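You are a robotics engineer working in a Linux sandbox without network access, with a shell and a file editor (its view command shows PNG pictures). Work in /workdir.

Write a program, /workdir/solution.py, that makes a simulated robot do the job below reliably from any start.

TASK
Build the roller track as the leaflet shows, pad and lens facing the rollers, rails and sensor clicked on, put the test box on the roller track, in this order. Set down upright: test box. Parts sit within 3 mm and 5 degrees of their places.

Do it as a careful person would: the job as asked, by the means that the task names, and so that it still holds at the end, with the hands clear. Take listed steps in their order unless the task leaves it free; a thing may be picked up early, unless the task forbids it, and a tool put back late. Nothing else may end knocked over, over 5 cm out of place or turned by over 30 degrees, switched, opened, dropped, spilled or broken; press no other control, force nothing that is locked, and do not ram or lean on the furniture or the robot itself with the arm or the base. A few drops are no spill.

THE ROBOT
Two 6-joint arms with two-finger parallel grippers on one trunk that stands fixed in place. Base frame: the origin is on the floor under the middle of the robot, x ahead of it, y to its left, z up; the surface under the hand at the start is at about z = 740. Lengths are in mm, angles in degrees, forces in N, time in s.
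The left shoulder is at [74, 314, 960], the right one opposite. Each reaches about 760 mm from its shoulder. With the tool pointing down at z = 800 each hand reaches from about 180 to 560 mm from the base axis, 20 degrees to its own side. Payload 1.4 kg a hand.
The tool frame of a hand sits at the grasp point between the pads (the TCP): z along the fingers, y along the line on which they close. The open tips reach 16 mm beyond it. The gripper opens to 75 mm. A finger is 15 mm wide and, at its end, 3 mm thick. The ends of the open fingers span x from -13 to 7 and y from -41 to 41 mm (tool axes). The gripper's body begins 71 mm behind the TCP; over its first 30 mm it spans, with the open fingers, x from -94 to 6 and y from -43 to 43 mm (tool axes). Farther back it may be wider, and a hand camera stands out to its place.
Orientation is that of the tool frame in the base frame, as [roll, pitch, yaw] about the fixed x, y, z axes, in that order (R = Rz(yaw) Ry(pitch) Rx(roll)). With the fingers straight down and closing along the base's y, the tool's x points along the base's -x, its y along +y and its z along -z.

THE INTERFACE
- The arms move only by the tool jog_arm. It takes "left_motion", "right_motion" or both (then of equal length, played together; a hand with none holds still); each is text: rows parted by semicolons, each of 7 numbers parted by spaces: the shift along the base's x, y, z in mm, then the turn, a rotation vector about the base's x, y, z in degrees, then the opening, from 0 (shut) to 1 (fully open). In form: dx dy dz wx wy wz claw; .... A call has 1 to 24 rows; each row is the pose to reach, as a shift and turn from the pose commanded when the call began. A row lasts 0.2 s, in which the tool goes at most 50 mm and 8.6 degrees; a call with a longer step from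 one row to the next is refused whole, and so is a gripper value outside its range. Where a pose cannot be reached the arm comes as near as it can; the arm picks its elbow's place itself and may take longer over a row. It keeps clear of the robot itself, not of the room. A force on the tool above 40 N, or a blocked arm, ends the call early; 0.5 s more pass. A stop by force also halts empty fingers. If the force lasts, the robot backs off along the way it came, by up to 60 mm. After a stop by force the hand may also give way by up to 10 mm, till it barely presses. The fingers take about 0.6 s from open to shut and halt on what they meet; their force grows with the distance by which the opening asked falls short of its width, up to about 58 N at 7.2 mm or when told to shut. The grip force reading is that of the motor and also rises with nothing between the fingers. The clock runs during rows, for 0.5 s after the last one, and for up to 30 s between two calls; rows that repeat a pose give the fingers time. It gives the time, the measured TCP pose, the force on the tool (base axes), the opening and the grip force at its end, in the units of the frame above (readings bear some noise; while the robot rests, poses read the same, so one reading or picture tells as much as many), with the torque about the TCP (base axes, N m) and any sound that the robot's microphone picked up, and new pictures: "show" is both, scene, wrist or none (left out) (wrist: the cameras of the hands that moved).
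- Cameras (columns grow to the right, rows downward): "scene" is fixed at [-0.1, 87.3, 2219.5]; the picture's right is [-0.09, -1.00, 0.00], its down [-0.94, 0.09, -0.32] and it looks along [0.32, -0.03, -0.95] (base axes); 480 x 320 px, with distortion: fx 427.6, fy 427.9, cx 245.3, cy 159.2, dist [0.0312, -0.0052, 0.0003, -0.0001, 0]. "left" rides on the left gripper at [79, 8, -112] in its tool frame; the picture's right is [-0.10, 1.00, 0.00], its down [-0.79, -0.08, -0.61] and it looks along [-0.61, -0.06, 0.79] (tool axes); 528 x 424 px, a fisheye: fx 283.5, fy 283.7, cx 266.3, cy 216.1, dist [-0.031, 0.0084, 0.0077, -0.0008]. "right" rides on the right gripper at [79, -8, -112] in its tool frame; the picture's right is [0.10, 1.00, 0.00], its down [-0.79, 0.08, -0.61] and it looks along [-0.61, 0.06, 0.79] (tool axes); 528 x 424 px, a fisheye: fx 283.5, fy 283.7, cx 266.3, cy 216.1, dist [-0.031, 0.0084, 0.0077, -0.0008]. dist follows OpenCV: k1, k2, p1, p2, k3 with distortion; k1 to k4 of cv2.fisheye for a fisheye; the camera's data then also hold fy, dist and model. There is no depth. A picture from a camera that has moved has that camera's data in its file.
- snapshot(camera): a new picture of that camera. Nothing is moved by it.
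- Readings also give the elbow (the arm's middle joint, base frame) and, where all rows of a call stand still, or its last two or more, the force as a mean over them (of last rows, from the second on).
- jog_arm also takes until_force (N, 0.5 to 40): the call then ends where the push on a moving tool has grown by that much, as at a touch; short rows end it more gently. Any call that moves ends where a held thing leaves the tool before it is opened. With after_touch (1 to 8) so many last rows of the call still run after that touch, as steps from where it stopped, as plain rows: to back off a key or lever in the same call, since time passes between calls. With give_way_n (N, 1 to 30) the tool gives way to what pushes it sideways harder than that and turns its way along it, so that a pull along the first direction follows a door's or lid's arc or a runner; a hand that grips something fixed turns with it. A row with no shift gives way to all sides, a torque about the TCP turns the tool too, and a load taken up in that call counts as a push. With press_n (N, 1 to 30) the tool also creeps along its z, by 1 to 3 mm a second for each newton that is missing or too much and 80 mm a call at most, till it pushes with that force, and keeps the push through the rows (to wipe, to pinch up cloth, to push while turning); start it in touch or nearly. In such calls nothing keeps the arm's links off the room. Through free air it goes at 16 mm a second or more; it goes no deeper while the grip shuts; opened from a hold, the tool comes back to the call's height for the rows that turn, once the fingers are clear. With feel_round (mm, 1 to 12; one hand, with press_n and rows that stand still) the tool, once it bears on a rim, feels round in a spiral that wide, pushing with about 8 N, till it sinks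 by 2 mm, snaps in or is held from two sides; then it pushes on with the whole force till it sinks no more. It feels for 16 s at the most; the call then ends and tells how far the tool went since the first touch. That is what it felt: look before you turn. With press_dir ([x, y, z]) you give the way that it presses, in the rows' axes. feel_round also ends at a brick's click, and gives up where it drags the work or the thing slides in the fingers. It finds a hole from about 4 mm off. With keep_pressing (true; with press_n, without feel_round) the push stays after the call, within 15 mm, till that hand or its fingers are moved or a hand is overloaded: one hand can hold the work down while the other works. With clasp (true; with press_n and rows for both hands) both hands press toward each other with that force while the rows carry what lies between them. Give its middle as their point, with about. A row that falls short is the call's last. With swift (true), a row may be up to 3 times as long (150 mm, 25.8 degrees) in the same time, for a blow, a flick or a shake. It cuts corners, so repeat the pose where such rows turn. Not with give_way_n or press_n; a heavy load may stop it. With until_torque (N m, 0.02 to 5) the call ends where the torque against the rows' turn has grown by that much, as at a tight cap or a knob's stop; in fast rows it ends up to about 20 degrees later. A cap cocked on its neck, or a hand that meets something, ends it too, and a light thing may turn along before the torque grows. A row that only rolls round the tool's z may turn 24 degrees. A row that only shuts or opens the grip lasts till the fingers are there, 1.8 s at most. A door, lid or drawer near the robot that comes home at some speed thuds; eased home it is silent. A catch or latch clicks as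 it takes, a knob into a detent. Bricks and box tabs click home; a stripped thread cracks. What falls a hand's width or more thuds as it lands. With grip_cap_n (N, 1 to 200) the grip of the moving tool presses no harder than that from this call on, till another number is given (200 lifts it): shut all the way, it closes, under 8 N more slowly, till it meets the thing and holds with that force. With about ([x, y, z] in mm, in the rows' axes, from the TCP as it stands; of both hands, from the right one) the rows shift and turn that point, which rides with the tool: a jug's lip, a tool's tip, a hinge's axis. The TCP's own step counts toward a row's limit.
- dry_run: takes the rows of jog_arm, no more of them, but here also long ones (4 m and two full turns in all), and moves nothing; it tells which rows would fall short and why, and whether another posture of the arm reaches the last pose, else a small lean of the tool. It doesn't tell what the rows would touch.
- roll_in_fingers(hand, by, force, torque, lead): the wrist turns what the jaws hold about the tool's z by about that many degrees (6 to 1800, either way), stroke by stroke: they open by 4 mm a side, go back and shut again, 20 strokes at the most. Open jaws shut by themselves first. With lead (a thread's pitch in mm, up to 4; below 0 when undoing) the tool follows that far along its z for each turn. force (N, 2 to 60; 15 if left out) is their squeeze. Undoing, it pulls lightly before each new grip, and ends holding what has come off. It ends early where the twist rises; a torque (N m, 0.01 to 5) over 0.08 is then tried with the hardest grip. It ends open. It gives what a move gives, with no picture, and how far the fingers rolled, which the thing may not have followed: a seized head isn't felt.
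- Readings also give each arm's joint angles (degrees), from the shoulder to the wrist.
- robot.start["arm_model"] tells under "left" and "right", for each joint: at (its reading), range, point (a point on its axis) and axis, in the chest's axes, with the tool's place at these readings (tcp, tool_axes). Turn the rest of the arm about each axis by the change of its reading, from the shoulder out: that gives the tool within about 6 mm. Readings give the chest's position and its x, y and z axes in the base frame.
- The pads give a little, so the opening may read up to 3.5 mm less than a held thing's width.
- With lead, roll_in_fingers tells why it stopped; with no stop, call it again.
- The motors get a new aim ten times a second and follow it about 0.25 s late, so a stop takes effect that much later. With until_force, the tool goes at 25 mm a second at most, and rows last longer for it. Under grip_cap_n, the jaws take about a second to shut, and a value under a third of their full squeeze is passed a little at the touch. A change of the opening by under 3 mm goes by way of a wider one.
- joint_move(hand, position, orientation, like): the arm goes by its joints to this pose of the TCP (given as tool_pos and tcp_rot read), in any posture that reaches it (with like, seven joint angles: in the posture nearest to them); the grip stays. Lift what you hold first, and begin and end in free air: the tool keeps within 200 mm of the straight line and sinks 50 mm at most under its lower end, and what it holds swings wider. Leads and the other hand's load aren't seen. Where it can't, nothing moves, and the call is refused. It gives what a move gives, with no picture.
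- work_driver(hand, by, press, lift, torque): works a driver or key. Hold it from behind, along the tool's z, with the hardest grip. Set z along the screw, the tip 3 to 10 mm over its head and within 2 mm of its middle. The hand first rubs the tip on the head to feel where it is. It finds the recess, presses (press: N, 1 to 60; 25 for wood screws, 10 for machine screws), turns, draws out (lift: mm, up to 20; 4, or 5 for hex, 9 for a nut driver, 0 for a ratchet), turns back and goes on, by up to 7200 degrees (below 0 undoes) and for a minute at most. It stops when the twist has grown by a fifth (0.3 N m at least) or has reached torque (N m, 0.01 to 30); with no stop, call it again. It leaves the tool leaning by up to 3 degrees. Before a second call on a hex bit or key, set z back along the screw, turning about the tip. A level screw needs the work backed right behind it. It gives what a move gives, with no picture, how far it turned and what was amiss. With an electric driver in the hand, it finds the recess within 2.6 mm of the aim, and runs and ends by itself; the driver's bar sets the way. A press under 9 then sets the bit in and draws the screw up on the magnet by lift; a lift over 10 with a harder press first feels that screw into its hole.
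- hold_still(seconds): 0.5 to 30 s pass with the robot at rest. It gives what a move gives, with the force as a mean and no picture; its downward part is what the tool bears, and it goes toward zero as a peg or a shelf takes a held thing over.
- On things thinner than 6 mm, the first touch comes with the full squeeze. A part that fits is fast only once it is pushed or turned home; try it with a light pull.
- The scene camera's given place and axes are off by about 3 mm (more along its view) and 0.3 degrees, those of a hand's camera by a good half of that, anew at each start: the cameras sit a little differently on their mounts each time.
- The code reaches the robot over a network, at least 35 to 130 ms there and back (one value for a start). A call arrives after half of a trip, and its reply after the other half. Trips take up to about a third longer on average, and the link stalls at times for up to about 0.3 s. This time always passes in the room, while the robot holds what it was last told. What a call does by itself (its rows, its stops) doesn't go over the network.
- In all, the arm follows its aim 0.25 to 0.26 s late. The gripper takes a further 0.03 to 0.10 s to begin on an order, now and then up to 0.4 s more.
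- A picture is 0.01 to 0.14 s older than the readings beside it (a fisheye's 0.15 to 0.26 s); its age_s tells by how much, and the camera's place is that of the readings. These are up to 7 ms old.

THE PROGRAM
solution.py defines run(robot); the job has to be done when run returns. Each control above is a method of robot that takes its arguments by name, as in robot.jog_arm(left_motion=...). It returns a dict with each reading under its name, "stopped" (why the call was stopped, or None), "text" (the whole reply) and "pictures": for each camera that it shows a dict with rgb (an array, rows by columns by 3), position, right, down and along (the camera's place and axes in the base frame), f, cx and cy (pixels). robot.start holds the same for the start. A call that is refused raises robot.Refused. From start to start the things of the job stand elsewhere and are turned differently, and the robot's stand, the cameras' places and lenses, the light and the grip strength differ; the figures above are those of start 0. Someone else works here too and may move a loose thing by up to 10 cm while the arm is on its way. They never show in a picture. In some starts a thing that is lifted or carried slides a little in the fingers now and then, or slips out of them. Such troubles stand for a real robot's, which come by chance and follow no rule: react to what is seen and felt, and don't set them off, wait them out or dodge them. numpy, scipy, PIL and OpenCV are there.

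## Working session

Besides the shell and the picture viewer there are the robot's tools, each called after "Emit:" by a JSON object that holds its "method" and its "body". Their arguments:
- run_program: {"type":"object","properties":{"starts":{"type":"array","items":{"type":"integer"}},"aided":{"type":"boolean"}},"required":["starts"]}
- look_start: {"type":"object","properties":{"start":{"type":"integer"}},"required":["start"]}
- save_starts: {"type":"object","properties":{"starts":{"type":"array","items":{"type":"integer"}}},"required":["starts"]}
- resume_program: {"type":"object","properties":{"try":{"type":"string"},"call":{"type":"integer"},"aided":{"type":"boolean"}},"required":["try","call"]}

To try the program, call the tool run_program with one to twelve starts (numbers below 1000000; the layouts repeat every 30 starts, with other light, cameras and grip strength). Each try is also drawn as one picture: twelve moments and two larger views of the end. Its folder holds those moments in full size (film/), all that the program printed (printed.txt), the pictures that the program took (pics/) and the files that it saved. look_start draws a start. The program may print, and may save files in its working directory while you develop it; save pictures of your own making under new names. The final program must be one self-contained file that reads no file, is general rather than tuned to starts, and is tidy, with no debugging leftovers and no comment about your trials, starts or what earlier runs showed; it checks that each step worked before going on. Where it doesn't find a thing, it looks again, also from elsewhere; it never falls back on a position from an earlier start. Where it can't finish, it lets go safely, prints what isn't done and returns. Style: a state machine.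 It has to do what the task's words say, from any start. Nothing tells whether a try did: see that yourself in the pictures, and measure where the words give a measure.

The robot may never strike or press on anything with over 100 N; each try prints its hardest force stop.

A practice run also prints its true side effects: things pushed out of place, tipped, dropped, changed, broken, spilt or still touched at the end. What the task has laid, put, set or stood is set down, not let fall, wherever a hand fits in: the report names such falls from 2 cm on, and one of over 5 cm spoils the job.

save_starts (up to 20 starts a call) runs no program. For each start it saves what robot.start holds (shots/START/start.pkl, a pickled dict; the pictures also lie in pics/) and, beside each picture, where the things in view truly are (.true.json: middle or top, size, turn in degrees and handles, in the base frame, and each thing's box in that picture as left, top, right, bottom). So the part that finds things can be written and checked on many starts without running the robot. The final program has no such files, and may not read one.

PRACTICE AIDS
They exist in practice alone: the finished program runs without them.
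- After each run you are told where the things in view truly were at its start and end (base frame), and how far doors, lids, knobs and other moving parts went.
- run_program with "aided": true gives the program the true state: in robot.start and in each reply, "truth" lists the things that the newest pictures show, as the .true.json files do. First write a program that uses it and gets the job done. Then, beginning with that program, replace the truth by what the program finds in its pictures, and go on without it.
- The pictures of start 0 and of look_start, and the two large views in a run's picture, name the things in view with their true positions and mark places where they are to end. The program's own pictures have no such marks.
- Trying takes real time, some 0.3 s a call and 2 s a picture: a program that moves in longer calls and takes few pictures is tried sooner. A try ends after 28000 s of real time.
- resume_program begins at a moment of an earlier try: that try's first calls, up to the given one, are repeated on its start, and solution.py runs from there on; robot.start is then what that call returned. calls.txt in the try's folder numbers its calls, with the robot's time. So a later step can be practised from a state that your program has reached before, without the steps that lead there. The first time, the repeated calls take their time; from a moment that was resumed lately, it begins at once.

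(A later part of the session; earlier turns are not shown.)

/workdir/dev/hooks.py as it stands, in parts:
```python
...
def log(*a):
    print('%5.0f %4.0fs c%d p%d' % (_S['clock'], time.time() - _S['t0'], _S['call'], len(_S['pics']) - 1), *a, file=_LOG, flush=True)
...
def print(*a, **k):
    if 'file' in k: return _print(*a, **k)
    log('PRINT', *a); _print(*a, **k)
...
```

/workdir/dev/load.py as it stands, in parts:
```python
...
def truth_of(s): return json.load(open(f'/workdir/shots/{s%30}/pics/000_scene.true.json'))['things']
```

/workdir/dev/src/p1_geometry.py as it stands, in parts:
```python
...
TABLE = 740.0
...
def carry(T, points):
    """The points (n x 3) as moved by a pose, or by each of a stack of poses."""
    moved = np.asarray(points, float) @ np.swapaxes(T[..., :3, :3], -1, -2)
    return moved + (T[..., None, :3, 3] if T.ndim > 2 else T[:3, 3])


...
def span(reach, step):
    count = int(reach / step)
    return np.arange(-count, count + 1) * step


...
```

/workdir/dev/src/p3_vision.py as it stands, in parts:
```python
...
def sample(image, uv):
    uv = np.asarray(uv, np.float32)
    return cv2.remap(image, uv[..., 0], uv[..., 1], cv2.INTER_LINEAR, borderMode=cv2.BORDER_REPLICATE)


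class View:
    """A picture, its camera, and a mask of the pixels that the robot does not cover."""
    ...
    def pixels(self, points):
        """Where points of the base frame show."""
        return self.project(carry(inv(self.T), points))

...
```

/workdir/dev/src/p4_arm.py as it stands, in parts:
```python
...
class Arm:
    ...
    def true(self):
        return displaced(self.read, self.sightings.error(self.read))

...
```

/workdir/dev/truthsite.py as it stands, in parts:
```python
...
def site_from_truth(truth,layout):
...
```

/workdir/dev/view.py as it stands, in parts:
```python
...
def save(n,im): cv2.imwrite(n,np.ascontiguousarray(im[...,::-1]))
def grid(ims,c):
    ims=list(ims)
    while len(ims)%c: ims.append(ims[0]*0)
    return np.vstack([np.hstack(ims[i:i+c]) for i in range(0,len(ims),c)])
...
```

```bash
cd /workdir/dev; cat src/p5_planner.py src/p7_job.py
```

```text
# ---------------------------------------------------------------------------------------------
# The map and the planner
# ---------------------------------------------------------------------------------------------

TABLE_SOLIDS = [((400, 0, TABLE - 200), (900, 1200, 200), 0)]
ROBOT_SOLIDS = [((-60, 0, 640), (200, 450, 200), 0), ((-20, 0, 1000), (130, 150, 300), 0)]
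LEAFLET_SOLIDS = [((0, 160, -40), (212, 162, 41), 0)]
LOOK_HEIGHT = 75.0


class Thing:
    """A part at pose T. seat is its pose in the frame once it is built in."""

    def __init__(self, kind, T):
        self.kind, self.T, self.seat = kind, T, None
        self.misses = 0


class Obstacles:
    """Rounded boxes, each with the distance that one would like to keep from it."""

    def __init__(self, members):
        solids = [(T @ pose(middle), half, radius, wish) for T, group, wish in members for middle, half, radius in group]
        back, self.half, self.radius, self.wish = (np.array(column) for column in zip(*solids))
        self.back = inv(back)

    def distances(self, points, radii, only=slice(None)):
        """For points (... x n x 3) with radii: the least distance from each solid."""
        back = self.back[only]
        local = (points @ back[:, :3, :3].reshape(-1, 3).T).reshape(points.shape[:-1] + (-1, 3)) + back[:, :3, 3]
        out = np.abs(local) - self.half[only]
        gap = np.sqrt((np.maximum(out, 0) ** 2).sum(-1)) + np.minimum(out.max(-1), 0)
        return (gap - np.reshape(radii, (-1, 1))).min(-2) - self.radius[only]

    def cost(self, points, radii):
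        """For each set of balls: infinite if they touch, else rising as they come closer than wished."""
        flock = points.reshape(-1, 3)
        middle = (flock.min(0) + flock.max(0)) / 2
        near = self.distances(middle[None], norm(flock - middle).max() + 60) < 0
        gaps = self.distances(points, radii, near)
        lack = np.maximum(1 - gaps / self.wish[near], 0)
        return np.where(gaps.min(-1) < 0.8, np.inf, 40 * (lack ** 2).sum(-1))


def part_balls(kind):
    """Balls that roughly fill a part."""
    radius = min(kind.half.min(), 14)
    middles = grid(*(np.linspace(radius - h, h - radius, int((h - radius) / 10 + 0.99) + 1) for h in kind.half))
    return np.c_[middles, np.full(len(middles), radius + 2)]


def robot_balls(hand, tools, balls):
    """The balls that ride on the tool and those of the arm, for a stack of tool poses."""
    middles, radii = arm_balls(hand, posture_of(hand, tools))
    return np.concatenate([carry(tools, balls[:, :3]), middles], 1), np.r_[balls[:, 3], radii]


class Site:
    """Where everything stands."""

    def __init__(self, frame, cradle, leaflet, things):
        self.frame, self.cradle, self.leaflet, self.things = frame, cradle, leaflet, things

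    def obstacles(self, without=None):
        members = [(np.eye(4), TABLE_SOLIDS, 3), (np.eye(4), ROBOT_SOLIDS, 30), (self.leaflet, LEAFLET_SOLIDS, 35),
                   (self.frame, FRAME_SOLIDS, 6), (self.cradle, CRADLE_SOLIDS, 5)]
        members += [(thing.T, thing.kind.solids, 5 if thing.kind.round or thing.seat is not None else 18)
                    for thing in self.things if thing is not without]
        return Obstacles(members)

    def slots(self, holder):
        height = AXLE_HEIGHT if holder is self.frame else CRADLE_AXLE_HEIGHT
        return [holder @ pose((x, 0, height)) for x in SLOT_X]

    def taken(self, T):
        return any(norm(thing.T[:3, 3] - T[:3, 3]) < 12 for thing in self.things)

    def rests_in(self, holder, thing):
        return thing.kind.round and any(norm(thing.T[:3, 3] - T[:3, 3]) < 8 for T in self.slots(holder))

    def model(self, holder, without=None):
        """The shape of the frame or the cradle with what is in it, and the things that it includes."""
        inside = [thing for thing in self.things if thing is not without
                  and (self.rests_in(holder, thing) or holder is self.frame and thing.seat is not None)]
        members = [(thing.kind.shape, carry(inv(holder), thing.T[:3, 3])) for thing in inside]
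        return Shape.union([(FRAME if holder is self.frame else CRADLE, np.zeros(3))] + members), inside

    def in_the_way(self, thing):
        """Whether a loose part stands between the frame's plates."""
        x, y, _ = carry(inv(self.frame), thing.T[:3, 3])
        return thing.seat is None and not self.rests_in(self.frame, thing) and -160 < x < 190 and abs(y) < 66

    def open_step(self):
        """The first step that is not done: its kind of part and its empty seats."""
        for kind, seats in leaflet_steps():
            empty = [seat for seat in seats if not any(t.seat is not None and np.allclose(t.seat, seat) for t in self.things)]
            if empty:
                return kind, empty
        return None, []

    def table_spots(self, thing):
        """Upright poses on the table at which the part has plenty of room."""
        balls, obstacles = part_balls(thing.kind), self.obstacles(without=thing)
        spots = []
        for yaw in range(0, 360 // len(thing.kind.turns), 30):
            T = np.array([flat(x, y, yaw, TABLE + thing.kind.half[2]) for x, y in grid(range(230, 560, 40), span(440, 40))])
            room = obstacles.distances(carry(T, balls[:, :3]), balls[:, 3], slice(1, None)).min(1)
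            x, y, _ = carry(inv(self.frame), T[:, :3, 3]).T
            good = (room > 22) & ((np.abs(x) > 190) | (np.abs(y) > 90))
            spots += [(spot, max(0, 60 - r) / 5) for spot, r in zip(T[good], room[good])]
        return spots


def in_sight(grasp, point):
    """Whether the hand camera sees this point of the held part, or its twin, clear of the fingers."""
    x, _, z = carry(inv(grasp), [point, np.multiply(point, (-1, -1, 1))]).T
    return bool(((x > 22) & (x < 79 + 0.02 * (z + 112)) & (z > -70)).any())


def grasps_of(kind):
    """Tool poses in the part's axes, with the width between the fingers and a cost for each."""
    tools, widths, costs = [], [], []
    for axis, point, width, cost in kind.grips:
        closing = np.eye(3)[axis]
        for y in (closing, -closing):
            for lean in span(60, 7.5):
                z = rot(lean * closing) @ (0, 0, -1)
                tools.append(pose(point, np.c_[np.cross(y, z), y, z]))
                widths.append(width)
                costs.append(cost + (0 if kind.eye is None or in_sight(tools[-1], kind.eye) else 12))
    tools, widths, costs = np.array(tools), np.array(widths), np.array(costs)
    itself = Obstacles([(np.eye(4), kind.solids, 1)])
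    for i, (G, width) in enumerate(zip(tools, widths)):
        balls = gripper_balls(width + 2 * kind.gap)
        balls = balls[balls[:, 2] < -45]
        costs[i] += 0.5 * max(0, 14 - itself.distances(carry(G, balls[:, :3]), balls[:, 3]).min()) ** 2
    keep = costs < 50
    return tools[keep], widths[keep], costs[keep]


GRASPS = {kind: grasps_of(kind) for kind in (ROLLER, BRAKE, RAIL, STOP, SENSOR, BOX)}


class Stance:
    """All the ways in which one hand can hold a part at one pose, with their costs.

    Reach is reckoned for all at once; the room for the gripper only when a grasp is asked about.
    """

    def __init__(self, hand, kind, T, obstacles):
        self.hand, self.kind, self.obstacles = hand, kind, obstacles
        rolls = [turn(y=angle) for angle in (span(40, 8) if kind.round else [0])]
        self.parts = T @ np.array([a @ b for a in kind.turns for b in rolls])
        self.tools = self.parts[:, None] @ GRASPS[kind][0]
        u = posture_of(hand, self.tools)
        room = np.minimum(joint_room(hand, u), joint_room(hand, u + [0, 0, LOOK_HEIGHT, 0, 0, 0]) + 4)
        lean = np.degrees(np.arccos(np.clip(-self.tools[..., 2, 2], -1, 1)))
        self.cost = np.where(room < 4, np.inf, np.maximum(25 - room, 0) ** 2 / 40 + (lean / 13) ** 2)
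        self.checked = np.zeros(self.cost.shape, bool)

    def firm(self, g):
        """Whether the cheapest way with grasp g was checked for room; if not, it is now."""
        t = self.cost[:, g].argmin()
        if self.checked[t, g]:
            return True
        balls = gripper_balls(min(GRASPS[self.kind][1][g] + 2 * self.kind.gap, FULL_OPENING))
        self.cost[t, g] += self.obstacles.cost(*robot_balls(self.hand, self.tools[t, g][None], balls))[0]
        self.checked[t, g] = True
        return False


class Move:
    """One pick and place. It ends in a seat, or at a place from which the next move goes on."""

    def __init__(self, thing, start, end, seat):
        self.thing, self.hand, self.start, self.end, self.seat = thing, start.hand, start, end, seat

    def totals(self):
        return self.start.cost.min(0) + self.end.cost.min(0) + GRASPS[self.thing.kind][2]

    def bound(self):
        return self.totals().min()

    def settle(self, limit=np.inf):
        """Chooses the grasp and gives its cost, or infinity if that is not below the limit."""
        while True:
            totals = self.totals()
            self.g = totals.argmin()
            if totals[self.g] >= limit:
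                return np.inf
            if self.start.firm(self.g) and self.end.firm(self.g):
                break
        kind = self.thing.kind
        self.grasp, self.width = GRASPS[kind][0][self.g], GRASPS[kind][1][self.g]
        self.opening = min(self.width + 2 * kind.gap, FULL_OPENING)
        self.pick = self.start.parts[self.start.cost[:, self.g].argmin()]
        self.place = self.end.parts[self.end.cost[:, self.g].argmin()]
        return totals[self.g]


def cheapest(chains, limit=np.inf):
    """Of chains (extra cost, moves) the first move of the cheapest, and the chain's cost."""
    best = None
    bounds = [extra + sum(move.bound() for move in moves) for extra, moves in chains]
    for i in np.argsort(bounds):
        if bounds[i] >= limit:
            break
        total, moves = chains[i]
        for k, move in enumerate(moves):
            total += move.settle(limit - total - sum(later.bound() for later in moves[k + 1:]))
            if total >= limit:
                break
        else:
            best, limit = moves[0], total
    return best, limit


REGRASP_COST = 30.0


def plan_move(site, things, seat, aside=False):
    """The next move that brings one of the things to the seat; with aside, only to a free spot."""
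    direct, stances = [], {}
    for thing in things:
        obstacles = site.obstacles(without=thing)
        stances[thing] = [[Stance(hand, thing.kind, T, obstacles) for hand in SIDE] for T in (thing.T, site.frame @ seat)]
        direct += [(8.0 * thing.misses, [Move(thing, start, end, seat)]) for start, end in zip(*stances[thing])]
    best, limit = (None, np.inf) if aside else cheapest(direct)
    if limit < REGRASP_COST:
        return best, limit
    thing = min(things, key=lambda t: min(start.cost.min() for start in stances[t][0]) + 8.0 * t.misses)
    starts, ends = stances[thing]
    if thing.kind.round:
        spots = [(T, 0) for holder in (site.frame, site.cradle) for T in site.slots(holder) if not site.taken(T)]
    else:
        spots = site.table_spots(thing)
    chains = []
    for T, crowding in spots:
        there = [Stance(hand, thing.kind, T, starts[0].obstacles) for hand in SIDE]
        crowding += REGRASP_COST + (norm(T[:3, 3] - thing.T[:3, 3]) + norm(T[:2, 3] - site.frame[:2, 3])) / 200
        chains += [(crowding, [Move(thing, starts[i], there[i], None), Move(thing, there[j], ends[j], seat)])
                   for i in (0, 1) for j in (0, 1)]
    detour, cost = cheapest(chains, limit)
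    return (detour, cost) if detour else (best, limit)


def route(hand, start, end, balls, obstacles):
    """A path between two tool poses, as a function of the fraction: arched as much as it takes to stay clear."""
    u0, u1 = posture_of(hand, start), posture_of(hand, end)

    def postures(s, arch):
        return u0 + s[:, None] * (u1 - u0) + np.sin(np.pi * s[:, None]).clip(0) ** 0.8 * [0, *arch, 0, 0, 0]

    def rating(arch):
        u = postures(np.linspace(0, 1, 25), arch)
        room = obstacles.distances(*robot_balls(hand, tool_of(hand, u), balls))
        wished = np.minimum(np.maximum(obstacles.wish + 10, 22), np.minimum(room[0], room[-1]) - 2)
        return min((room - wished).min(), joint_room(hand, u[1:-1]).min() - 1, 0)

    ratings = {}
    for arch in sorted(map(tuple, grid([0, -50, 40, -110], [0, 25, 55, 100, 160])), key=norm):
        ratings[arch] = rating(arch)
        if ratings[arch] == 0:
            break
    arch = max(ratings, key=ratings.get)
    return lambda s: tool_of(hand, postures(s, arch))


# ---------------------------------------------------------------------------------------------
# The job
# ---------------------------------------------------------------------------------------------

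CAMERA_TURNS = grid([0], [0], [-8, 0, 8], span(6, 0.6), span(6, 0.6), span(3, 1.5))
TABLE_SHIFTS = grid(span(20, 2.5), span(20, 2.5), span(8, 4), [0], [0], span(9, 3))
SLIDES = grid(span(12, 2), span(1.5, 1.5), span(10, 2), [0], span(12, 2), [0])


def yaw_of(T):
    return np.degrees(np.arctan2(-T[0, 1], T[1, 1]))


class Job:
    """The state machine: each state is a method that gives the next one."""

    def __init__(self, robot):
        self.robot = robot
        self.arms = {hand: Arm(robot, hand) for hand in SIDE}
        self.site = self.move = self.arm = self.held = None
        self.troubles = 0

    def run(self):
        state = self.survey
        while state:
            try:
                state = state()
            except (Trouble, self.robot.Refused) as trouble:
                print(f'{state.__name__}: {trouble}')
                self.troubles += 1
                state = self.recover if self.troubles < 2 else None

    # Moving about

    def travel(self, arm, T, pace=1.0):
        balls, without = gripper_balls(arm.opening), None
        if self.held is not None:
            load, without = part_balls(self.move.thing.kind), self.move.thing
            balls = np.vstack([balls, np.c_[carry(self.held, load[:, :3]), load[:, 3]]])
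        obstacles = self.site.obstacles(without) if self.site else Obstacles([(np.eye(4), TABLE_SOLIDS + ROBOT_SOLIDS, 30)])
        arm.follow(route(arm.hand, arm.aim, arm.reading_for(T), balls, obstacles), pace)

    def park(self, arm):
        if not arm.parked:
            side = SIDE[arm.hand]
            self.travel(arm, pose((130, 530 * side, 1000), rot((0, 0, 60 * side)) @ DOWN))
            arm.parked = True

    def take_turn(self, hand):
        self.arm = self.arms[hand]
        for arm in self.arms.values():
            if arm is not self.arm:
                self.park(arm)

    # Seeing

    def hiders(self, view, without=()):
        """The things that may hide something else in a view."""
        others = [(thing.kind.shape, inv(view.T) @ thing.T) for thing in self.site.things
                  if thing not in without and not thing.kind.round and not (self.held is not None and thing is self.move.thing)]
        if self.held is not None:
            others.append((self.move.thing.kind.shape, inv(self.arm.mount) @ self.held))
        return others

    def fix_on_frame(self, view, wide=True):
        """Finds the camera's true pose from the frame."""
        shape, inside = self.site.model(self.site.frame, self.move and self.move.thing)
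        expected, others = inv(view.T) @ self.site.frame, self.hiders(view, inside + [self.move and self.move.thing] * (self.held is not None))
        starts = [expected] + (search(view, shape, expected, np.eye(4), CAMERA_TURNS, others) if wide else [])
        fit = best_fit(view, shape, starts, expected, inv(self.arm.mount), (6, 6, 6, 2, 2, 2), others)
        if not fit.good(0.45, 80):
            raise Trouble('the frame is not seen')
        self.arm.anchor(view, self.site.frame @ inv(fit.M))

    def fit_standing(self, view, shape, T, others, anchor):
        """Where a shape stands that is thought to be at T, or None. It may also tell the camera's height and tilt."""
        expected, about = inv(view.T) @ T, inv(view.T) @ pose(T[:3, 3])
        starts = [expected] + search(view, shape, expected, about, TABLE_SHIFTS if anchor else TABLE_SHIFTS[TABLE_SHIFTS[:, 2] == 0], others)
        fit = best_fit(view, shape, starts, expected, about, (20, 20, 4, 1, 1, 10) if anchor else (20, 20, 1, 0.3, 0.3, 10), others)
        if not fit.good(0.55, 20):
            return None
        T = displaced(T, difference(T, view.T @ fit.M) * [1, 1, 0, 0, 0, 1])
        if anchor:
            self.arm.anchor(view, T @ inv(fit.M))
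        return T

    def fit_seated(self, view, thing, holder):
        """The pose of a part in the frame or the cradle, with the camera's pose known; or None."""
        shape, inside = self.site.model(holder, thing)
        others = self.hiders(view, inside + [thing]) + [(shape, inv(view.T) @ holder)]
        expected = inv(view.T) @ thing.T
        starts = [expected] + search(view, thing.kind.shape, expected, expected, grid(span(4, 2), span(6, 2), span(14, 2), [0], [0], [0]), others, 2)
        fit = best_fit(view, thing.kind.shape, starts, expected, expected, (2, 4, 4, 2, 2, 2), others)
        return view.T @ fit.M if fit.good(0.5, 15) else None

    def find_target(self, view, wide=True):
        """Updates the pose of the thing that is to be picked up."""
        site, thing = self.site, self.move.thing
        if site.rests_in(site.cradle, thing):
            shape, inside = site.model(site.cradle)
            T = self.fit_standing(view, shape, site.cradle, self.hiders(view), True)
            if T is None:
                raise Trouble('the cradle is not seen')
            for roller in inside:
                roller.T = T @ inv(site.cradle) @ roller.T
            site.cradle = T
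        elif site.rests_in(site.frame, thing):
            self.fix_on_frame(view, wide)
        else:
            inside = site.in_the_way(thing)
            if inside:
                self.fix_on_frame(view, wide)
            others = self.hiders(view, [thing]) + [(FRAME, inv(view.T) @ site.frame)]
            T = self.fit_standing(view, thing.kind.shape, thing.T, others, not inside)
            if T is None:
                raise Trouble(f'the {thing.kind.name} is not seen')
            thing.T = T

    def find_in_hand(self, view, wide=True):
        shape, about = self.move.thing.kind.shape, inv(self.arm.mount)
        expected = about @ self.held
        starts = [expected] + (search(view, shape, expected, about, SLIDES, count=2) if wide else [])
        fit = best_fit(view, shape, starts, expected, about, (4, 1.5, 4, 0.5, 4, 0.5))
        if not fit.good(0.5, 15):
            raise Trouble(f'the {self.move.thing.kind.name} is not seen in the hand')
        self.held = self.arm.mount @ fit.M

    def check_grip(self):
        if not self.move.width - 5.5 < self.arm.opening < self.move.width + 3:
            raise Trouble(f'the grip is {self.arm.opening:.1f} mm wide, not {self.move.width:.0f}')

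    # States

    def survey(self):
        for arm in self.arms.values():
            self.park(arm)
        self.site = survey_table(View(self.robot.snapshot(camera='scene')['pictures']['scene']))
        for hand in ('right', 'left'):
            self.take_turn(hand)
            toward = self.site.frame[:2, 3] - shoulder(hand)[:2]
            heading = np.degrees(np.arctan2(toward[1], toward[0]))
            self.travel(self.arm, tool_of(hand, np.array([heading, min(norm(toward) - 90, 440), 110, -18, 0, -heading / 3])))
            self.fix_on_frame(self.arm.look())
        return self.choose

    def choose(self):
        site = self.site
        kind, seats = site.open_step()
        if kind is None:
            return self.finish
        blocking = [thing for thing in site.things if site.in_the_way(thing)]
        if blocking:
            seat = next(seats[0] for kind, seats in leaflet_steps() if kind is blocking[0].kind)
            self.move, _ = plan_move(site, blocking[:1], seat, aside=True)
        else:
            seat = max(seats, key=lambda s: norm((site.frame @ s)[:2, 3] - site.cradle[:2, 3])) if kind.round else seats[0]
            self.move, _ = plan_move(site, [t for t in site.things if t.kind is kind and t.seat is None], seat)
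        if self.move is None:
            raise Trouble(f'no way to place the {kind.name}')
        return self.approach

    def approach(self):
        move = self.move
        self.take_turn(move.hand)
        if self.arm.opening < move.opening - 4:
            self.arm.set_opening(move.opening)
        self.arm.claw = move.opening / FULL_OPENING
        self.travel(self.arm, raised(move.pick @ move.grasp, LOOK_HEIGHT))
        move.turn = inv(move.thing.T) @ move.pick
        self.find_target(self.arm.look())
        return self.grasp

    def grasp(self):
        arm, move, thing = self.arm, self.move, self.move.thing

        def target():
            return thing.T @ move.turn @ move.grasp

        tips = carry(target(), grid([-7, 7], [-move.opening / 2, move.opening / 2], [16]))
        clearance = thing.T[2, 3] + thing.kind.half[2] + 8 - tips[:, 2].min()
        for _ in range(4):
            arm.move(raised(target(), clearance))
            self.find_target(arm.look(), wide=False)
            off = untwist(inv(raised(target(), clearance)) @ arm.true())
            if abs(off[1]) < 0.4 * thing.kind.gap and norm(off[:3]) < 5 and norm(off[3:]) < 2.5:
                break
        arm.move(target(), step=12)
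        off = difference(target(), arm.true())
        if off[2] > 5:
            raise Trouble('the fingers are held up above the part')
        if norm(off[:3]) > 2.5:
            arm.move(target())
        self.held = inv(arm.true()) @ thing.T @ move.turn
        self.held[1, 3] = inv(move.grasp)[1, 3]
        self.held[:3, :3] = rot((0, rvec(self.held[:3, :3] @ move.grasp[:3, :3])[1], 0)) @ move.grasp[:3, :3].T
        arm.set_opening(0, grip_cap_n=thing.kind.squeeze)
        self.check_grip()
        arm.move(raised(arm.true(), LOOK_HEIGHT), step=20)
        self.check_grip()
        return self.bring

    def bring(self):
        move = self.move
        self.travel(self.arm, raised(move.place @ inv(self.held), move.thing.kind.entry + 35), 0.8)
        self.check_grip()
        return self.set_down

    def part_error(self, height, wide=False):
        """The held part's pose against its place raised by height, in the axes of that place."""
        view = self.arm.look()
        self.find_in_hand(view, wide)
        self.fix_on_frame(view, wide)
        return self.offset(height)

    def offset(self, height):
        goal = raised(self.move.place, height)
        d = difference(goal, self.arm.true() @ self.held)
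        return np.r_[d[:3] @ self.site.frame[:3, :3], d[3:] @ self.site.frame[:3, :3]]

    def steer(self, height, step=12):
        self.arm.move(raised(self.move.place, height) @ inv(self.held), step)

    def set_down(self):
        arm, move, kind = self.arm, self.move, self.move.thing.kind
        self.part_error(kind.entry + 35, wide=True)
        tolerance = {RAIL: (0.5, 0.5, 2, 1, 0.6, 0.25), SENSOR: (0.5, 0.5, 2, 1, 1, 1.5), STOP: (1, 1.2, 2, 1, 1, 0.7), BOX: (2, 1.5, 3, 1.5, 1.5, 1.5)}.get(kind, (1.5, 1.2, 3, 1.5, 9, 1.2))
        for _ in range(8):
            self.steer(kind.entry + 5)
            off = self.part_error(kind.entry + 5)
            log('align', off)
            if (np.abs(off) < tolerance).all():
                break
        for height in ([kind.entry - 3, 0] if kind.click else [-1]):
            self.steer(height, 6)
            log('down', height, self.offset(0), self.part_error(0))
        if kind.click:
            rest = arm.aim
            for force in (4, 8, 12, 16, 20, 25, 30):
                text = arm.aim_at(arm.loaded(rest, force))
                log('press', force, self.offset(0), self.part_error(0), [l for l in text.split('\n') if 'sound' in l or 'click' in l or l.startswith(arm.hand + '_wrist_force')])
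                if 'click' in text:
                    break
            arm.aim_at(rest)
        return self.release

    def release(self):
        arm, move, thing = self.arm, self.move, self.move.thing
        arm.set_opening(move.opening)
        self.held = None
        thing.T = self.site.frame @ move.seat
        arm.move(raised(arm.true(), LOOK_HEIGHT), step=20)
        view = arm.look()
        self.fix_on_frame(view)
        T = self.fit_seated(view, thing, self.site.frame)
        if T is None:
            raise Trouble(f'the {thing.kind.name} is not seen in its seat')
        off = untwist(inv(thing.T) @ T)
        log('seated', off)
        if thing.kind.round:
            thing.T = thing.T @ pose((0, off[1], 0))
        thing.seat = move.seat
        return self.choose

    def recover(self):
        return None

    def finish(self):
        for arm in self.arms.values():
            self.park(arm)


def run(robot):
    Job(robot).run()
```

```bash
cd /workdir/dev; for f in hooks.py aided.py truthsite.py load.py tplan.py show.py x1.py view.py; do echo "#### $f"; cat $f; done; ls ../runs ../shots | head -80
```

```text
#### hooks.py


# ======================= development hooks (not in the final program) =======================
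import pickle, time, traceback, os, json
np.set_printoptions(precision=1, suppress=True, linewidth=220)
_LOG = open('log.txt', 'w') if os.path.basename(os.path.dirname(os.getcwd())) == 'runs' else open(os.devnull, 'w')
_S = dict(clock=0, call=0, pics=[], fits=[], t0=time.time(), sight=[], truth=None)
def log(*a):
    print('%5.0f %4.0fs c%d p%d' % (_S['clock'], time.time() - _S['t0'], _S['call'], len(_S['pics']) - 1), *a, file=_LOG, flush=True)
_print = print
def print(*a, **k):
    if 'file' in k: return _print(*a, **k)
    log('PRINT', *a); _print(*a, **k)
class _Spy:
    def __init__(s, r): s._r = r; s.start = r.start; s.Refused = r.Refused
    def __getattr__(s, n):
        f = getattr(s._r, n)
        def g(**k):
            r = f(**k); _S['call'] += 1; _S['clock'] = r.get('clock', _S['clock'])
            if 'truth' in r: _S['truth'] = r['truth']
            if n == 'snapshot': _S['pics'].append(dict(cam=k['camera'], pic=r['pictures'][k['camera']], fits=[], truth=r.get('truth')))
            extra = [l for l in r['text'].split('\n') if not l.startswith(('left', 'right', 'chest', 'clock')) and n == 'jog_arm']
            _S['last'] = r
            if extra or r.get('stopped'): log('REPLY', r.get('stopped'), extra)
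            return r
        return g
def _state():
    j = _S['job']; s = j.site; m = j.move
    return s and dict(frame=s.frame, cradle=s.cradle, leaflet=s.leaflet, things=[(t.kind.name, t.T, t.seat) for t in s.things], held=j.held, target=m and s.things.index(m.thing) if m and m.thing in s.things else None, place=m and m.place)
_init = Job.__init__
def _init2(self, robot): _S['job'] = self; _init(self, robot)
Job.__init__ = _init2
_look = Arm.look
def _look2(self):
    v = _look(self); _S['pics'][-1].update(free=np.packbits(v.free), T=v.T, read=self.read, aim=self.aim, opening=self.opening, mount=self.mount, state=_state()); return v
Arm.look = _look2
_anchor = Arm.anchor
def _anchor2(self, view, T):
    _S['pics'][-1].update(T0=view.T, T=T); _anchor(self, view, T)
Arm.anchor = _anchor2
_best = best_fit
def best_fit(view, shape, starts, expected, about, spread, others=(), **k):
    f = _best(view, shape, starts, expected, about, spread, others, **k)
    d = untwist(inv(about) @ f.M @ inv(expected) @ about)
    if _S['pics']:
        P, uv, n = visible_edges(view, shape, f.M, others)
        w = soft_match(*edges_near(view, uv, n, 3), .7)[1] if len(P) else np.zeros(0)
        _S['pics'][-1]['fits'].append(dict(uv=uv.astype('f4'), w=w.astype('f4'), M=f.M, expected=expected))
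    log('   fit n%d %.2f of %d' % (len(shape.points), f.share, f.count), d)
    return f
for _n in [n for n in 'survey choose approach grasp bring set_down seat_part release recover finish verify press_home'.split() if hasattr(Job, n)]:
    def _w(f):
        def g(self):
            m = self.move
            log('STATE', f.__name__, *((m.thing.kind.name, m.hand, 'seat' if m.seat is not None else 'via', m.pick[:3, 3], m.place[:3, 3], 'grasp', m.grasp[:3, 3], m.grasp[:3, 2]) if f.__name__ == 'approach' else ()))
            return f(self)
        g.__name__ = f.__name__
        return g
    setattr(Job, _n, _w(getattr(Job, _n)))
_run = run
def run(robot):
    _S['start'] = int(os.getcwd().split('start')[-1].split('_')[0]); _S['truth'] = robot.start.get('truth')
    try: _run(_Spy(robot))
    except Exception: log('CRASH', traceback.format_exc()); _print('CRASH')
    log('END')
    pickle.dump(_S['pics'], open('pics.pkl', 'wb'))
#### aided.py
def survey_table(view):
    site=site_from_truth(json.load(open(f'/workdir/shots/{_S["start"]%30}/pics/000_scene.true.json'))['things'],_S['start']%30)
    return site
#### truthsite.py
LEAF=__import__('pickle').load(open('/workdir/dev/leaf.pkl','rb'))
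KINDS={k.name:k for k in GRASPS}
def leaflet_pose(x,y,yaw):
    # card axes: x across, y up the slant, z toward the reader
    return flat(x,y,yaw)@pose((0,-96,0))@turn(x=55)
def site_from_truth(truth,layout):
    things=[];cr=None
    for o in truth:
        n=o['name']
        if n=='roller track': fr=flat(*o['top'][:2],o['yaw'])
        elif n in KINDS:
            k=KINDS[n];T=flat(*o['centre'][:2],o['yaw']+(90 if k.round else 0),o['centre'][2])
            if k is STOP: T=T@pose((2,0,0))
            things.append(Thing(k,T))
        elif n=='roller cradle': cr=flat(*o['centre'][:2],o['yaw']+90)
    if cr is None:
        r=[t for t in things if t.kind.round];b=[t for t in r if t.kind is BRAKE][0]
        cr=b.T@pose((42*np.sign(b.T[0,0]),0,-26))
    things=[t for t in things if not t.kind.round]
    things+=[Thing(BRAKE if i==2 else ROLLER,cr@pose((x*np.sign(cr[0,0]),0,26))) for i,x in enumerate(SLOT_X)]
    return Site(fr,cr,leaflet_pose(*LEAF[layout]),things)
#### load.py
import os; os.environ['OMP_NUM_THREADS']='1';os.environ['OPENBLAS_NUM_THREADS']='1'
import sys,pickle,json,glob,time; sys.path.insert(0,'/workdir/dev')
import view as vw
for _f in sorted(glob.glob('/workdir/dev/src/p*.py'))+['/workdir/dev/truthsite.py']: exec(compile(open(_f).read(),_f,'exec'))
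np.set_printoptions(precision=2,suppress=True,linewidth=200)
def truth_of(s): return json.load(open(f'/workdir/shots/{s%30}/pics/000_scene.true.json'))['things']
#### tplan.py
from load import *
for s in map(int,sys.argv[1:]) if sys.argv[1:] else range(30):
    site=site_from_truth(truth_of(s),s); out=[];t0=time.time()
    for n in range(30):
        kind,seats=site.open_step()
        if kind is None: break
        way=[t for t in site.things if site.in_the_way(t)]
        if way: m,c=plan_move(site,way[:1],[x for k,x in leaflet_steps() if k is way[0].kind][0][0],True)
        else:
            seat=max(seats,key=lambda x:norm((site.frame@x)[:2,3]-site.cradle[:2,3])) if kind.round else seats[0]
            m,c=plan_move(site,[t for t in site.things if t.kind is kind and t.seat is None],seat)
        if m is None:
            out.append('FAIL:'+kind.name); t=[t for t in site.things if t.kind is kind and t.seat is None][0]; t.seat=seat;t.T=site.frame@seat; continue
        le=lambda T:round(np.degrees(np.arccos(min(1,-(T@m.grasp)[2,2]))))
        if c>14 or not m.thing.kind.round: out.append('%s%s%s%d(%d/%d)'%(m.thing.kind.name.split()[-1][:3] if m.thing.kind is not BRAKE else 'brk',m.hand[0].upper(),'' if m.seat is not None else '>',c,le(m.pick),le(m.place)))
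        m.thing.seat=m.seat; m.thing.T=site.frame@m.seat if m.seat is not None else m.place
        if m.thing.kind.round: m.thing.T=flat(*m.thing.T[:2,3],np.degrees(np.arctan2(-m.thing.T[0,1],m.thing.T[1,1])),m.thing.T[2,3])
    print(s,n,'%.0fs'%(time.time()-t0),' '.join(out),flush=True)
#### show.py
# show.py run pic... : overlays of the fits (rotated 180 deg)
from load import *
P=pickle.load(open(glob.glob(f'/workdir/runs/{sys.argv[1]}*/pics.pkl')[0],'rb')); ims=[]
s=float(os.environ.get('S',1)); crop=eval(os.environ.get('C','None'))
for i in map(int,sys.argv[2:]):
    p=P[i]; im=cv2.resize(p['pic']['rgb'],None,fx=s,fy=s,interpolation=cv2.INTER_CUBIC)
    if not os.environ.get('RAW'):
      for k,f in enumerate(p['fits']):
        for uv,w in zip(f['uv'],f['w']):
            cv2.circle(im,tuple(np.rint(((uv+.5)*s-.5)*16).astype(int).tolist()),10,((0,255,0),(0,255,255),(255,255,0))[k%3] if w>.5 else (255,0,0),-1,cv2.LINE_AA,4)
    if p['cam']!='scene': im=im[::-1,::-1]
    if crop: im=im[int(crop[1]*s):int(crop[3]*s),int(crop[0]*s):int(crop[2]*s)]
    im=np.ascontiguousarray(im); cv2.putText(im,str(i),(4,16),0,.6,(255,0,255),2); ims.append(im)
H=max(i.shape[0] for i in ims);W=max(i.shape[1] for i in ims)
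ims=[np.pad(i,((0,H-i.shape[0]),(0,W-i.shape[1]),(0,0))) for i in ims]
vw.save('/tmp/a.png',vw.grid(ims,min(len(ims),max(1,1600//W))))
#### x1.py
_ls=leaflet_steps
def leaflet_steps(): return _ls()[2:3]
def set_down(self):
    arm, move, kind = self.arm, self.move, self.move.thing.kind
    rs=np.random.RandomState(_S['start']); F=self.site.frame[:3,:3]
    self.part_error(kind.entry + 35, wide=True)
    self.steer(kind.entry+6); self.part_error(kind.entry+6)
    k=np.arange(22.);s=k/21;z=0*k
    pat={'A':(np.c_[(5-2*s)*np.cos(k*1.257),(5-2*s)*np.sin(k*1.257),z,z,z,.7*np.sin(k*.85)],3.5*s),
         'B':(np.c_[3*np.sin(s*3*np.pi),5*np.sin(k*1.4),z,z,z,.7*np.sin(k*.85)],1+2.5*s),
         'C':(np.c_[5*np.sin(k*1.05),5*np.sin(k*1.4),z,z,z,.7*np.sin(k*.85)],1+2.5*s)}
    def rub(land,p):
        D,f=pat[p]; D=np.c_[D[:,:3]@F.T,D[:,3:]]
        A=displaced(land@self.held,D)@inv(self.held)
        arm.play(np.array([arm.loaded(a,x) for a,x in zip(A,f)]+[arm.loaded(land,f[-1])]*2))
    for trial in range(6):
        p='ABC'[(trial+_S['start'])%3]
        land=displaced(arm.aim,difference(arm.true()@self.held,raised(move.place,kind.entry)))
        for n in range(4):
            rub(land,p); off=self.part_error(0); log('rub',p,n,np.array2string(off,precision=1),'IN' if off[2]<kind.entry-5 else '')
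            d=-difference(raised(move.place,kind.entry),arm.true()@self.held); d[2]=0
            if off[2]<kind.entry-5: break
            arm.aim_at(raised(land,5))
            land=displaced(land@self.held,d)@inv(self.held)
        if trial==5 or 'snap' in _S['last']['text'] or off[2]<0: break
        arm.aim_at(raised(land,20)); arm.aim_at(displaced(raised(land,30),rs.randn(6)*[4,4,0,0,0,1])); self.part_error(0)
        self.steer(kind.entry+6); self.part_error(0)
    if off[2]>kind.entry-5: return None
    for f in (6,9,12): arm.aim_at(arm.loaded(land,f)); log('press',f,self.part_error(0))
    arm.aim_at(arm.read)
    return None
Job.set_down=set_down
#### view.py
import cv2, numpy as np, pickle, sys
def undist(pic, yaw=0,pitch=0,f=700,W=1000,H=800,flip=True):
    """virtual pinhole view"""
    from scipy.spatial.transform import Rotation as Rot
    u,v=np.meshgrid(np.arange(W)-W/2,np.arange(H)-H/2)
    if flip: u,v=-u,-v
    d=np.stack([u,v,np.full_like(u,f)],-1)@Rot.from_euler('xy',[pitch,yaw],degrees=True).as_matrix().T
    r=np.hypot(d[...,0],d[...,1]);th=np.arctan2(r,d[...,2]);k=pic['dist']
    t=th*(1+k[0]*th**2+k[1]*th**4+k[2]*th**6+k[3]*th**8)/np.maximum(r,1e-9)
    return cv2.remap(pic['rgb'],(pic['f']*t*d[...,0]+pic['cx']).astype('f4'),(pic['fy']*t*d[...,1]+pic['cy']).astype('f4'),cv2.INTER_CUBIC)
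def save(n,im): cv2.imwrite(n,np.ascontiguousarray(im[...,::-1]))
def grid(ims,c):
    ims=list(ims)
    while len(ims)%c: ims.append(ims[0]*0)
    return np.vstack([np.hstack(ims[i:i+c]) for i in range(0,len(ims),c)])
def scatter(x,y,w=240,h=170,c=None,line=False):
    im=np.full((h,w,3),255,'u1');x=np.asarray(x,float);y=np.asarray(y,float)
    fx=lambda v:int(8+(v-x.min())/(np.ptp(x)+1e-9)*(w-16));fy=lambda v:int(h-14-(v-y.min())/(np.ptp(y)+1e-9)*(h-28))
    cv2.line(im,(fx(0),0),(fx(0),h),(200,200,200));cv2.line(im,(0,fy(0)),(w,fy(0)),(200,200,200))
    for i,(a,b) in enumerate(zip(x,y)): cv2.circle(im,(fx(a),fy(b)),2,(0,0,200) if c is None or not c[i] else (255,0,0),-1)
    if line: cv2.polylines(im,[np.array([(fx(a),fy(b)) for a,b in zip(x,y)])],False,(0,150,0))
    cv2.putText(im,'y %.2f..%.2f'%(y.min(),y.max()),(2,11),0,.4,(0,0,0));cv2.putText(im,'x %.2f..%.2f'%(x.min(),x.max()),(2,h-2),0,.4,(0,0,0))
    cv2.rectangle(im,(0,0),(w-1,h-1),(0,0,0));return im
../runs:
003_start24
004_start24
005_start24
006_start24
007_start23
007_start4
008_start23
009_start24
010_start12
010_start3
010_start8
011_start12
011_start20
011_start22
011_start28
011_start3
011_start8

../shots:
0
1
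10
11
12
13
14
15
16
17
18
19
2
20
21
22
23
24
25
26
27
28
29
3
4
5
6
7
8
9
```

```bash
cd /workdir/dev; cat > /tmp/m.py <<'E'
from load import *
ims=[]
for s in (0,2,7,10,16,23):
    p=pickle.load(open(f'/workdir/shots/{s}/start.pkl','rb'))['pictures']['scene']['rgb']
    im=cv2.resize(p[:250,60:440],None,fx=1.4,fy=1.4,interpolation=cv2.INTER_CUBIC); cv2.putText(im,str(s),(4,16),0,.6,(255,0,255),2); ims.append(im)
vw.save('/tmp/a.png',vw.grid(ims,3))
E
PYTHONPATH=. python3 /tmp/m.py; python3 -c "
import json
t=json.load(open('/workdir/shots/7/pics/000_scene.true.json'))
print([k for k in t]); 
for o in t['things']: print(o)"
```

```text
['time_s', 'things']
{'name': 'track roller', 'centre': [418.0, 478.0, 766.0], 'size': [25.0, 25.0, 144.0], 'yaw': 172.0, 'tilt': 90, 'foot_top_z': [751.0, 781.0]}
{'name': 'track roller', 'centre': [460.0, 472.0, 766.0], 'size': [25.0, 25.0, 144.0], 'yaw': 172.0, 'tilt': 90, 'foot_top_z': [751.0, 781.0], 'box': [117, 110, 158, 130]}
{'name': 'track roller', 'centre': [543.0, 460.0, 766.0], 'size': [25.0, 25.0, 144.0], 'yaw': 172.0, 'tilt': 90, 'foot_top_z': [751.0, 781.0], 'box': [128, 88, 168, 108]}
{'name': 'track roller', 'centre': [584.0, 454.0, 766.0], 'size': [25.0, 25.0, 144.0], 'yaw': 172.0, 'tilt': 90, 'foot_top_z': [751.0, 781.0], 'box': [133, 77, 174, 97]}
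{'name': 'track roller', 'centre': [626.0, 448.0, 766.0], 'size': [25.0, 25.0, 144.0], 'yaw': 172.0, 'tilt': 90, 'foot_top_z': [751.0, 781.0], 'box': [139, 66, 179, 86]}
{'name': 'brake roller', 'centre': [501.0, 466.0, 766.0], 'size': [25.0, 25.0, 144.0], 'yaw': 172.0, 'tilt': 90, 'foot_top_z': [751.0, 781.0], 'box': [123, 99, 163, 119]}
{'name': 'track roller', 'centre': [667.0, 442.0, 766.0], 'size': [25.0, 25.0, 144.0], 'yaw': 172.0, 'tilt': 90, 'foot_top_z': [751.0, 781.0], 'box': [144, 55, 184, 75]}
{'name': 'end stop', 'centre': [545.0, -183.0, 771.0], 'size': [18.0, 152.0, 62.0], 'yaw': 44.0, 'tilt': 0, 'foot_top_z': [740.0, 802.0], 'box': [315, 131, 362, 160]}
{'name': 'guide rail', 'centre': [323.0, 106.0, 753.0], 'size': [286.0, 14.0, 26.0], 'yaw': 87.0, 'tilt': 0, 'foot_top_z': [740.0, 766.0], 'box': [191, 174, 261, 201]}
{'name': 'guide rail', 'centre': [377.0, 58.0, 753.0], 'size': [286.0, 14.0, 26.0], 'yaw': -90.0, 'tilt': 0, 'foot_top_z': [740.0, 766.0], 'box': [210, 164, 253, 180]}
{'name': 'photo sensor', 'centre': [510.0, 96.0, 765.0], 'size': [22.0, 18.0, 50.0], 'yaw': -138.0, 'tilt': 0, 'foot_top_z': [740.0, 790.0], 'box': [249, 129, 256, 141]}
{'name': 'test box', 'centre': [408.0, -222.0, 775.0], 'size': [130.0, 55.0, 70.0], 'yaw': 51.0, 'tilt': 0, 'foot_top_z': [740.0, 810.0], 'box': [320, 167, 366, 212]}
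{'name': 'roller track', 'top': [505.0, 109.0, 796.0], 'size': [296.0, 120.0], 'yaw': -90.0}
{'name': 'roller cradle', 'centre': [542.0, 460.0, 754.0], 'size': [156.0, 290.0, 29.0], 'yaw': -98.0, 'tilt': 0, 'foot_top_z': [740.0, 769.0], 'box': [117, 52, 189, 149]}Traceback (most recent call last):
  File "/tmp/m.py", line 1, in <module>
    from load import *
  File "/workdir/dev/load.py", line 3, in <module>
    import view as vw
  File "/workdir/dev/view.py", line 1, in <module>
    import cv2, numpy as np, pickle, sys
ModuleNotFoundError: No module named 'cv2'
```

View /tmp/a.png

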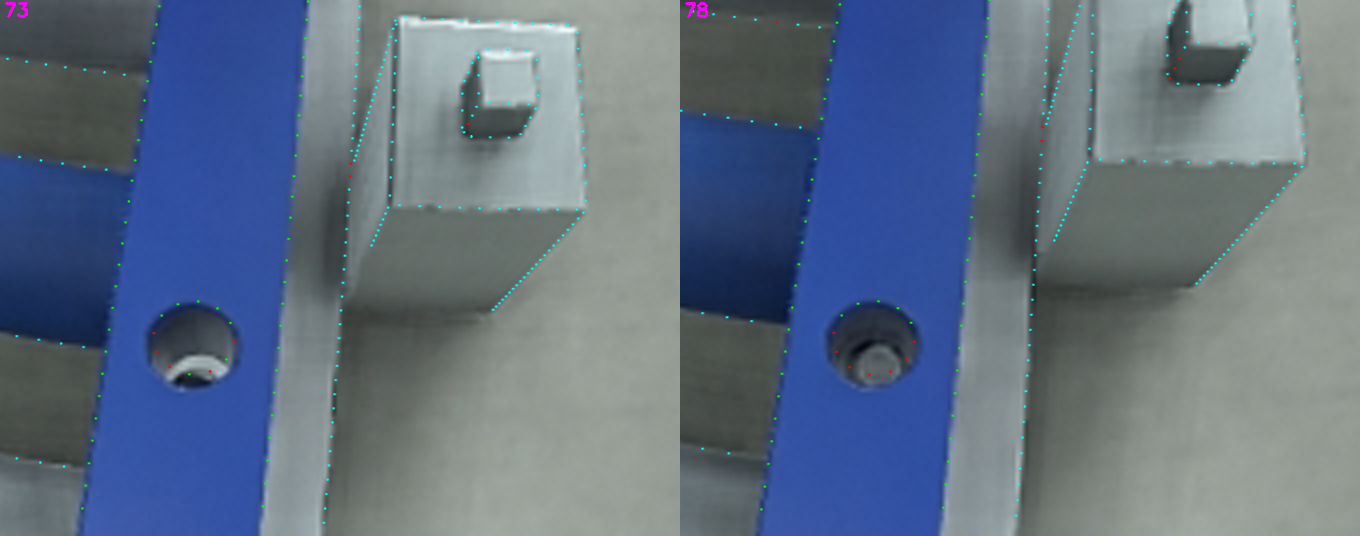

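```bash
cd /workdir/dev; echo $PYTHONPATH; cp /tmp/m.py m.py; python3 m.py
```

```text
(no output)
```

View /tmp/a.png

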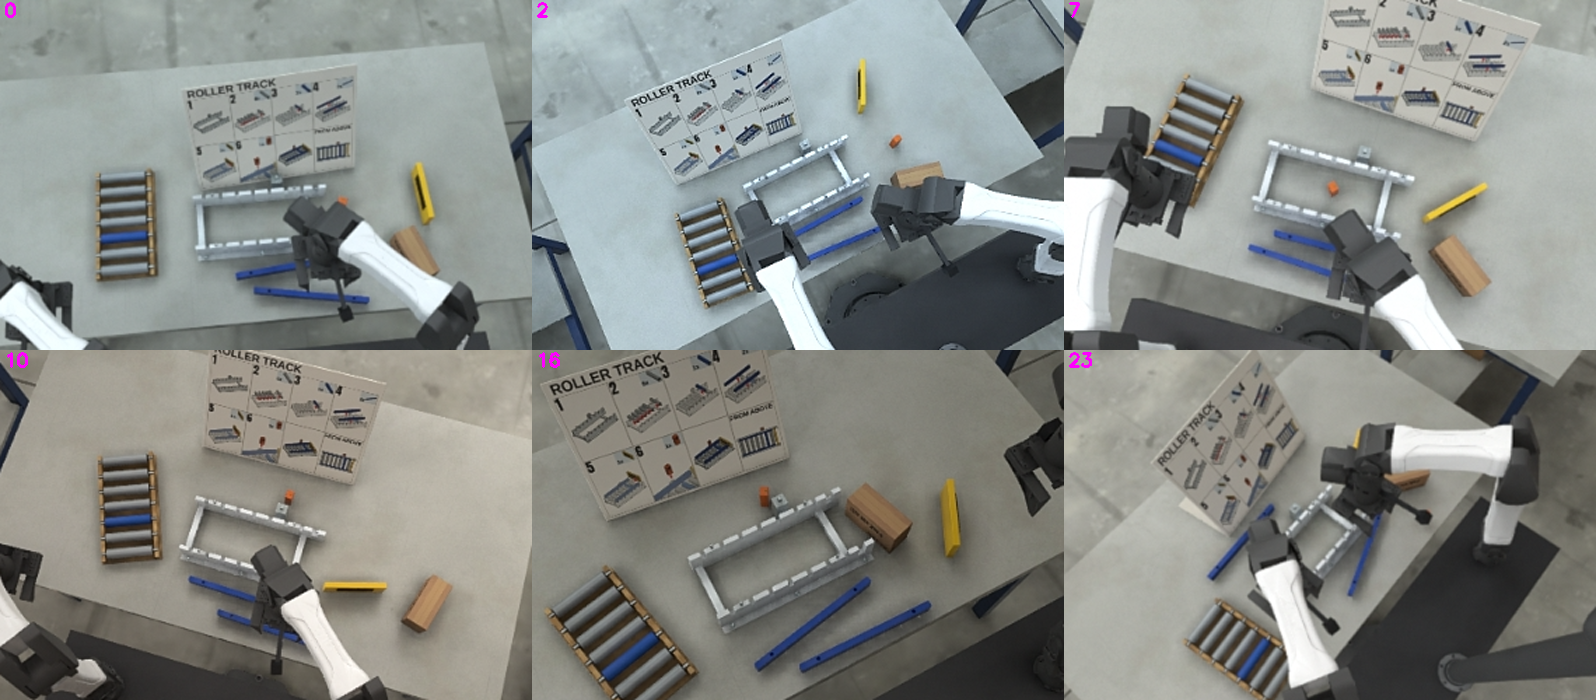

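```bash
cd /workdir/dev; cat > m.py <<'E'
from load import *
R={}
for s in range(30):
    v=View(pickle.load(open(f'/workdir/shots/{s}/start.pkl','rb'))['pictures']['scene'])
    site=site_from_truth(truth_of(s),s)
    P=np.c_[grid(range(250,650,10),span(450,10)),np.zeros(40*91)+TABLE]
    c=sample(v.smooth,v.pixels(P)[None])[0]
    L=c.sum(1); white=np.median(c[L>np.percentile(L,35)],0)
    R.setdefault('white',[]).append(white)
    for t in site.things:
        h=t.kind.half
        P=carry(t.T,grid(np.linspace(-.6,.6,5)*h[0]*(not t.kind.round),np.linspace(-.5,.5,5)*h[1],[h[2]]))
        R.setdefault(t.kind.name,[]).append(np.median(sample(v.smooth,v.pixels(P)[None])[0],0)/white)
    R.setdefault('cradle',[]).append(np.median(sample(v.smooth,v.pixels(carry(site.cradle,grid(span(140,5),[-67,67],[29])))[None])[0],0)/white)
    R.setdefault('frame',[]).append(np.median(sample(v.smooth,v.pixels(carry(site.frame,grid(span(140,5),[-67,67],[57])))[None])[0],0)/white)
    R.setdefault('leaf',[]).append(np.median(sample(v.smooth,v.pixels(carry(site.leaflet,grid(span(190,10),range(10,280,10),[0])))[None])[0],0)/white)
for k,a in R.items():
    a=np.array(a); l=np.log(a+1e-3); f=np.c_[l[:,0]-l[:,1],l[:,2]-l[:,1],a.max(1)]
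    if k not in('white','frame','leaf','track roller'): f=f[np.hypot(f[:,0],f[:,1])>.15]
    print(k,len(f),np.percentile(f,[0,10,50,90,100],axis=0).T.tolist().__repr__()[:0],*np.percentile(f,[0,10,50,90,100],axis=0).T)
E
python3 m.py
```

```text
white 30  [-0.12 -0.06 -0.    0.04  0.06] [-0.08 -0.07 -0.03  0.03  0.06] [127.94 152.3  163.85 192.32 202.83]
end stop 26  [0.06 0.13 0.17 0.2  0.21] [-1.57 -1.16 -0.94 -0.65 -0.5 ] [0.89 1.01 1.27 1.36 1.39]
guide rail 55  [-0.45 -0.36 -0.28 -0.11 -0.  ] [0.05 0.37 0.59 0.68 0.73] [0.4  0.72 0.84 0.89 0.97]
photo sensor 28  [0.22 0.29 0.48 0.57 0.58] [-0.6  -0.51 -0.37 -0.17 -0.14] [0.8  0.98 1.11 1.25 1.27]
test box 28  [0.15 0.19 0.2  0.22 0.24] [-0.28 -0.27 -0.26 -0.24 -0.13] [1.02 1.03 1.05 1.11 1.12]
track roller 180  [-0.44 -0.05 -0.03 -0.01  0.08] [-0.1   0.03  0.06  0.07  0.42] [0.29 0.69 0.98 1.08 1.39]
brake roller 28  [-0.6  -0.56 -0.49 -0.3  -0.09] [0.24 0.49 0.63 0.66 0.67] [0.32 0.73 0.91 1.04 1.08]
cradle 27  [0.09 0.1  0.14 0.18 0.19] [-0.28 -0.27 -0.21 -0.15 -0.12] [0.58 0.66 0.84 0.93 1.03]
frame 30  [-0.04 -0.03 -0.02 -0.01  0.  ] [0.01 0.02 0.04 0.06 0.08] [0.6  0.89 1.13 1.29 1.35]
leaf 30  [0.01 0.02 0.02 0.03 0.04] [-0.03 -0.02 -0.01 -0.01 -0.  ] [0.95 0.97 1.04 1.09 1.12]
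```

```bash
cd /workdir/dev; cat > m.py <<'E'
from load import *
A=[];B=[]
for s in range(30):
    v=View(pickle.load(open(f'/workdir/shots/{s}/start.pkl','rb'))['pictures']['scene'])
    site=site_from_truth(truth_of(s),s)
    g=grid(np.arange(330,-30,-1.),np.arange(-240,240.))
    uv=v.pixels(carry(site.leaflet,np.c_[g[:,1],g[:,0],0*g[:,0]])).reshape(360,480,2)
    A.append(sample(v.smooth,uv))
    L=v.smooth.min(2); paper=cv2.morphologyEx(L,cv2.MORPH_CLOSE,np.ones((21,21)))
    ink=np.clip((1-L/paper-.1)*4,0,1)
    B.append(sample(ink,uv))
    if s in(0,23): A.append(A[-1]); vw.save(f'/tmp/i{s}.png',np.dstack([ink*255]*3).astype('u1'))
a=np.median(A,0).astype('u1');b=np.dstack([np.median(B,0)*255]*3).astype('u1')
i=[np.pad(cv2.imread(f'/tmp/i{s}.png'),((0,40),(0,0),(0,0))) for s in (0,23)]
vw.save('/tmp/a.png',vw.grid([a,b]+i,2))
E
python3 m.py
```

```text
(no output)
```

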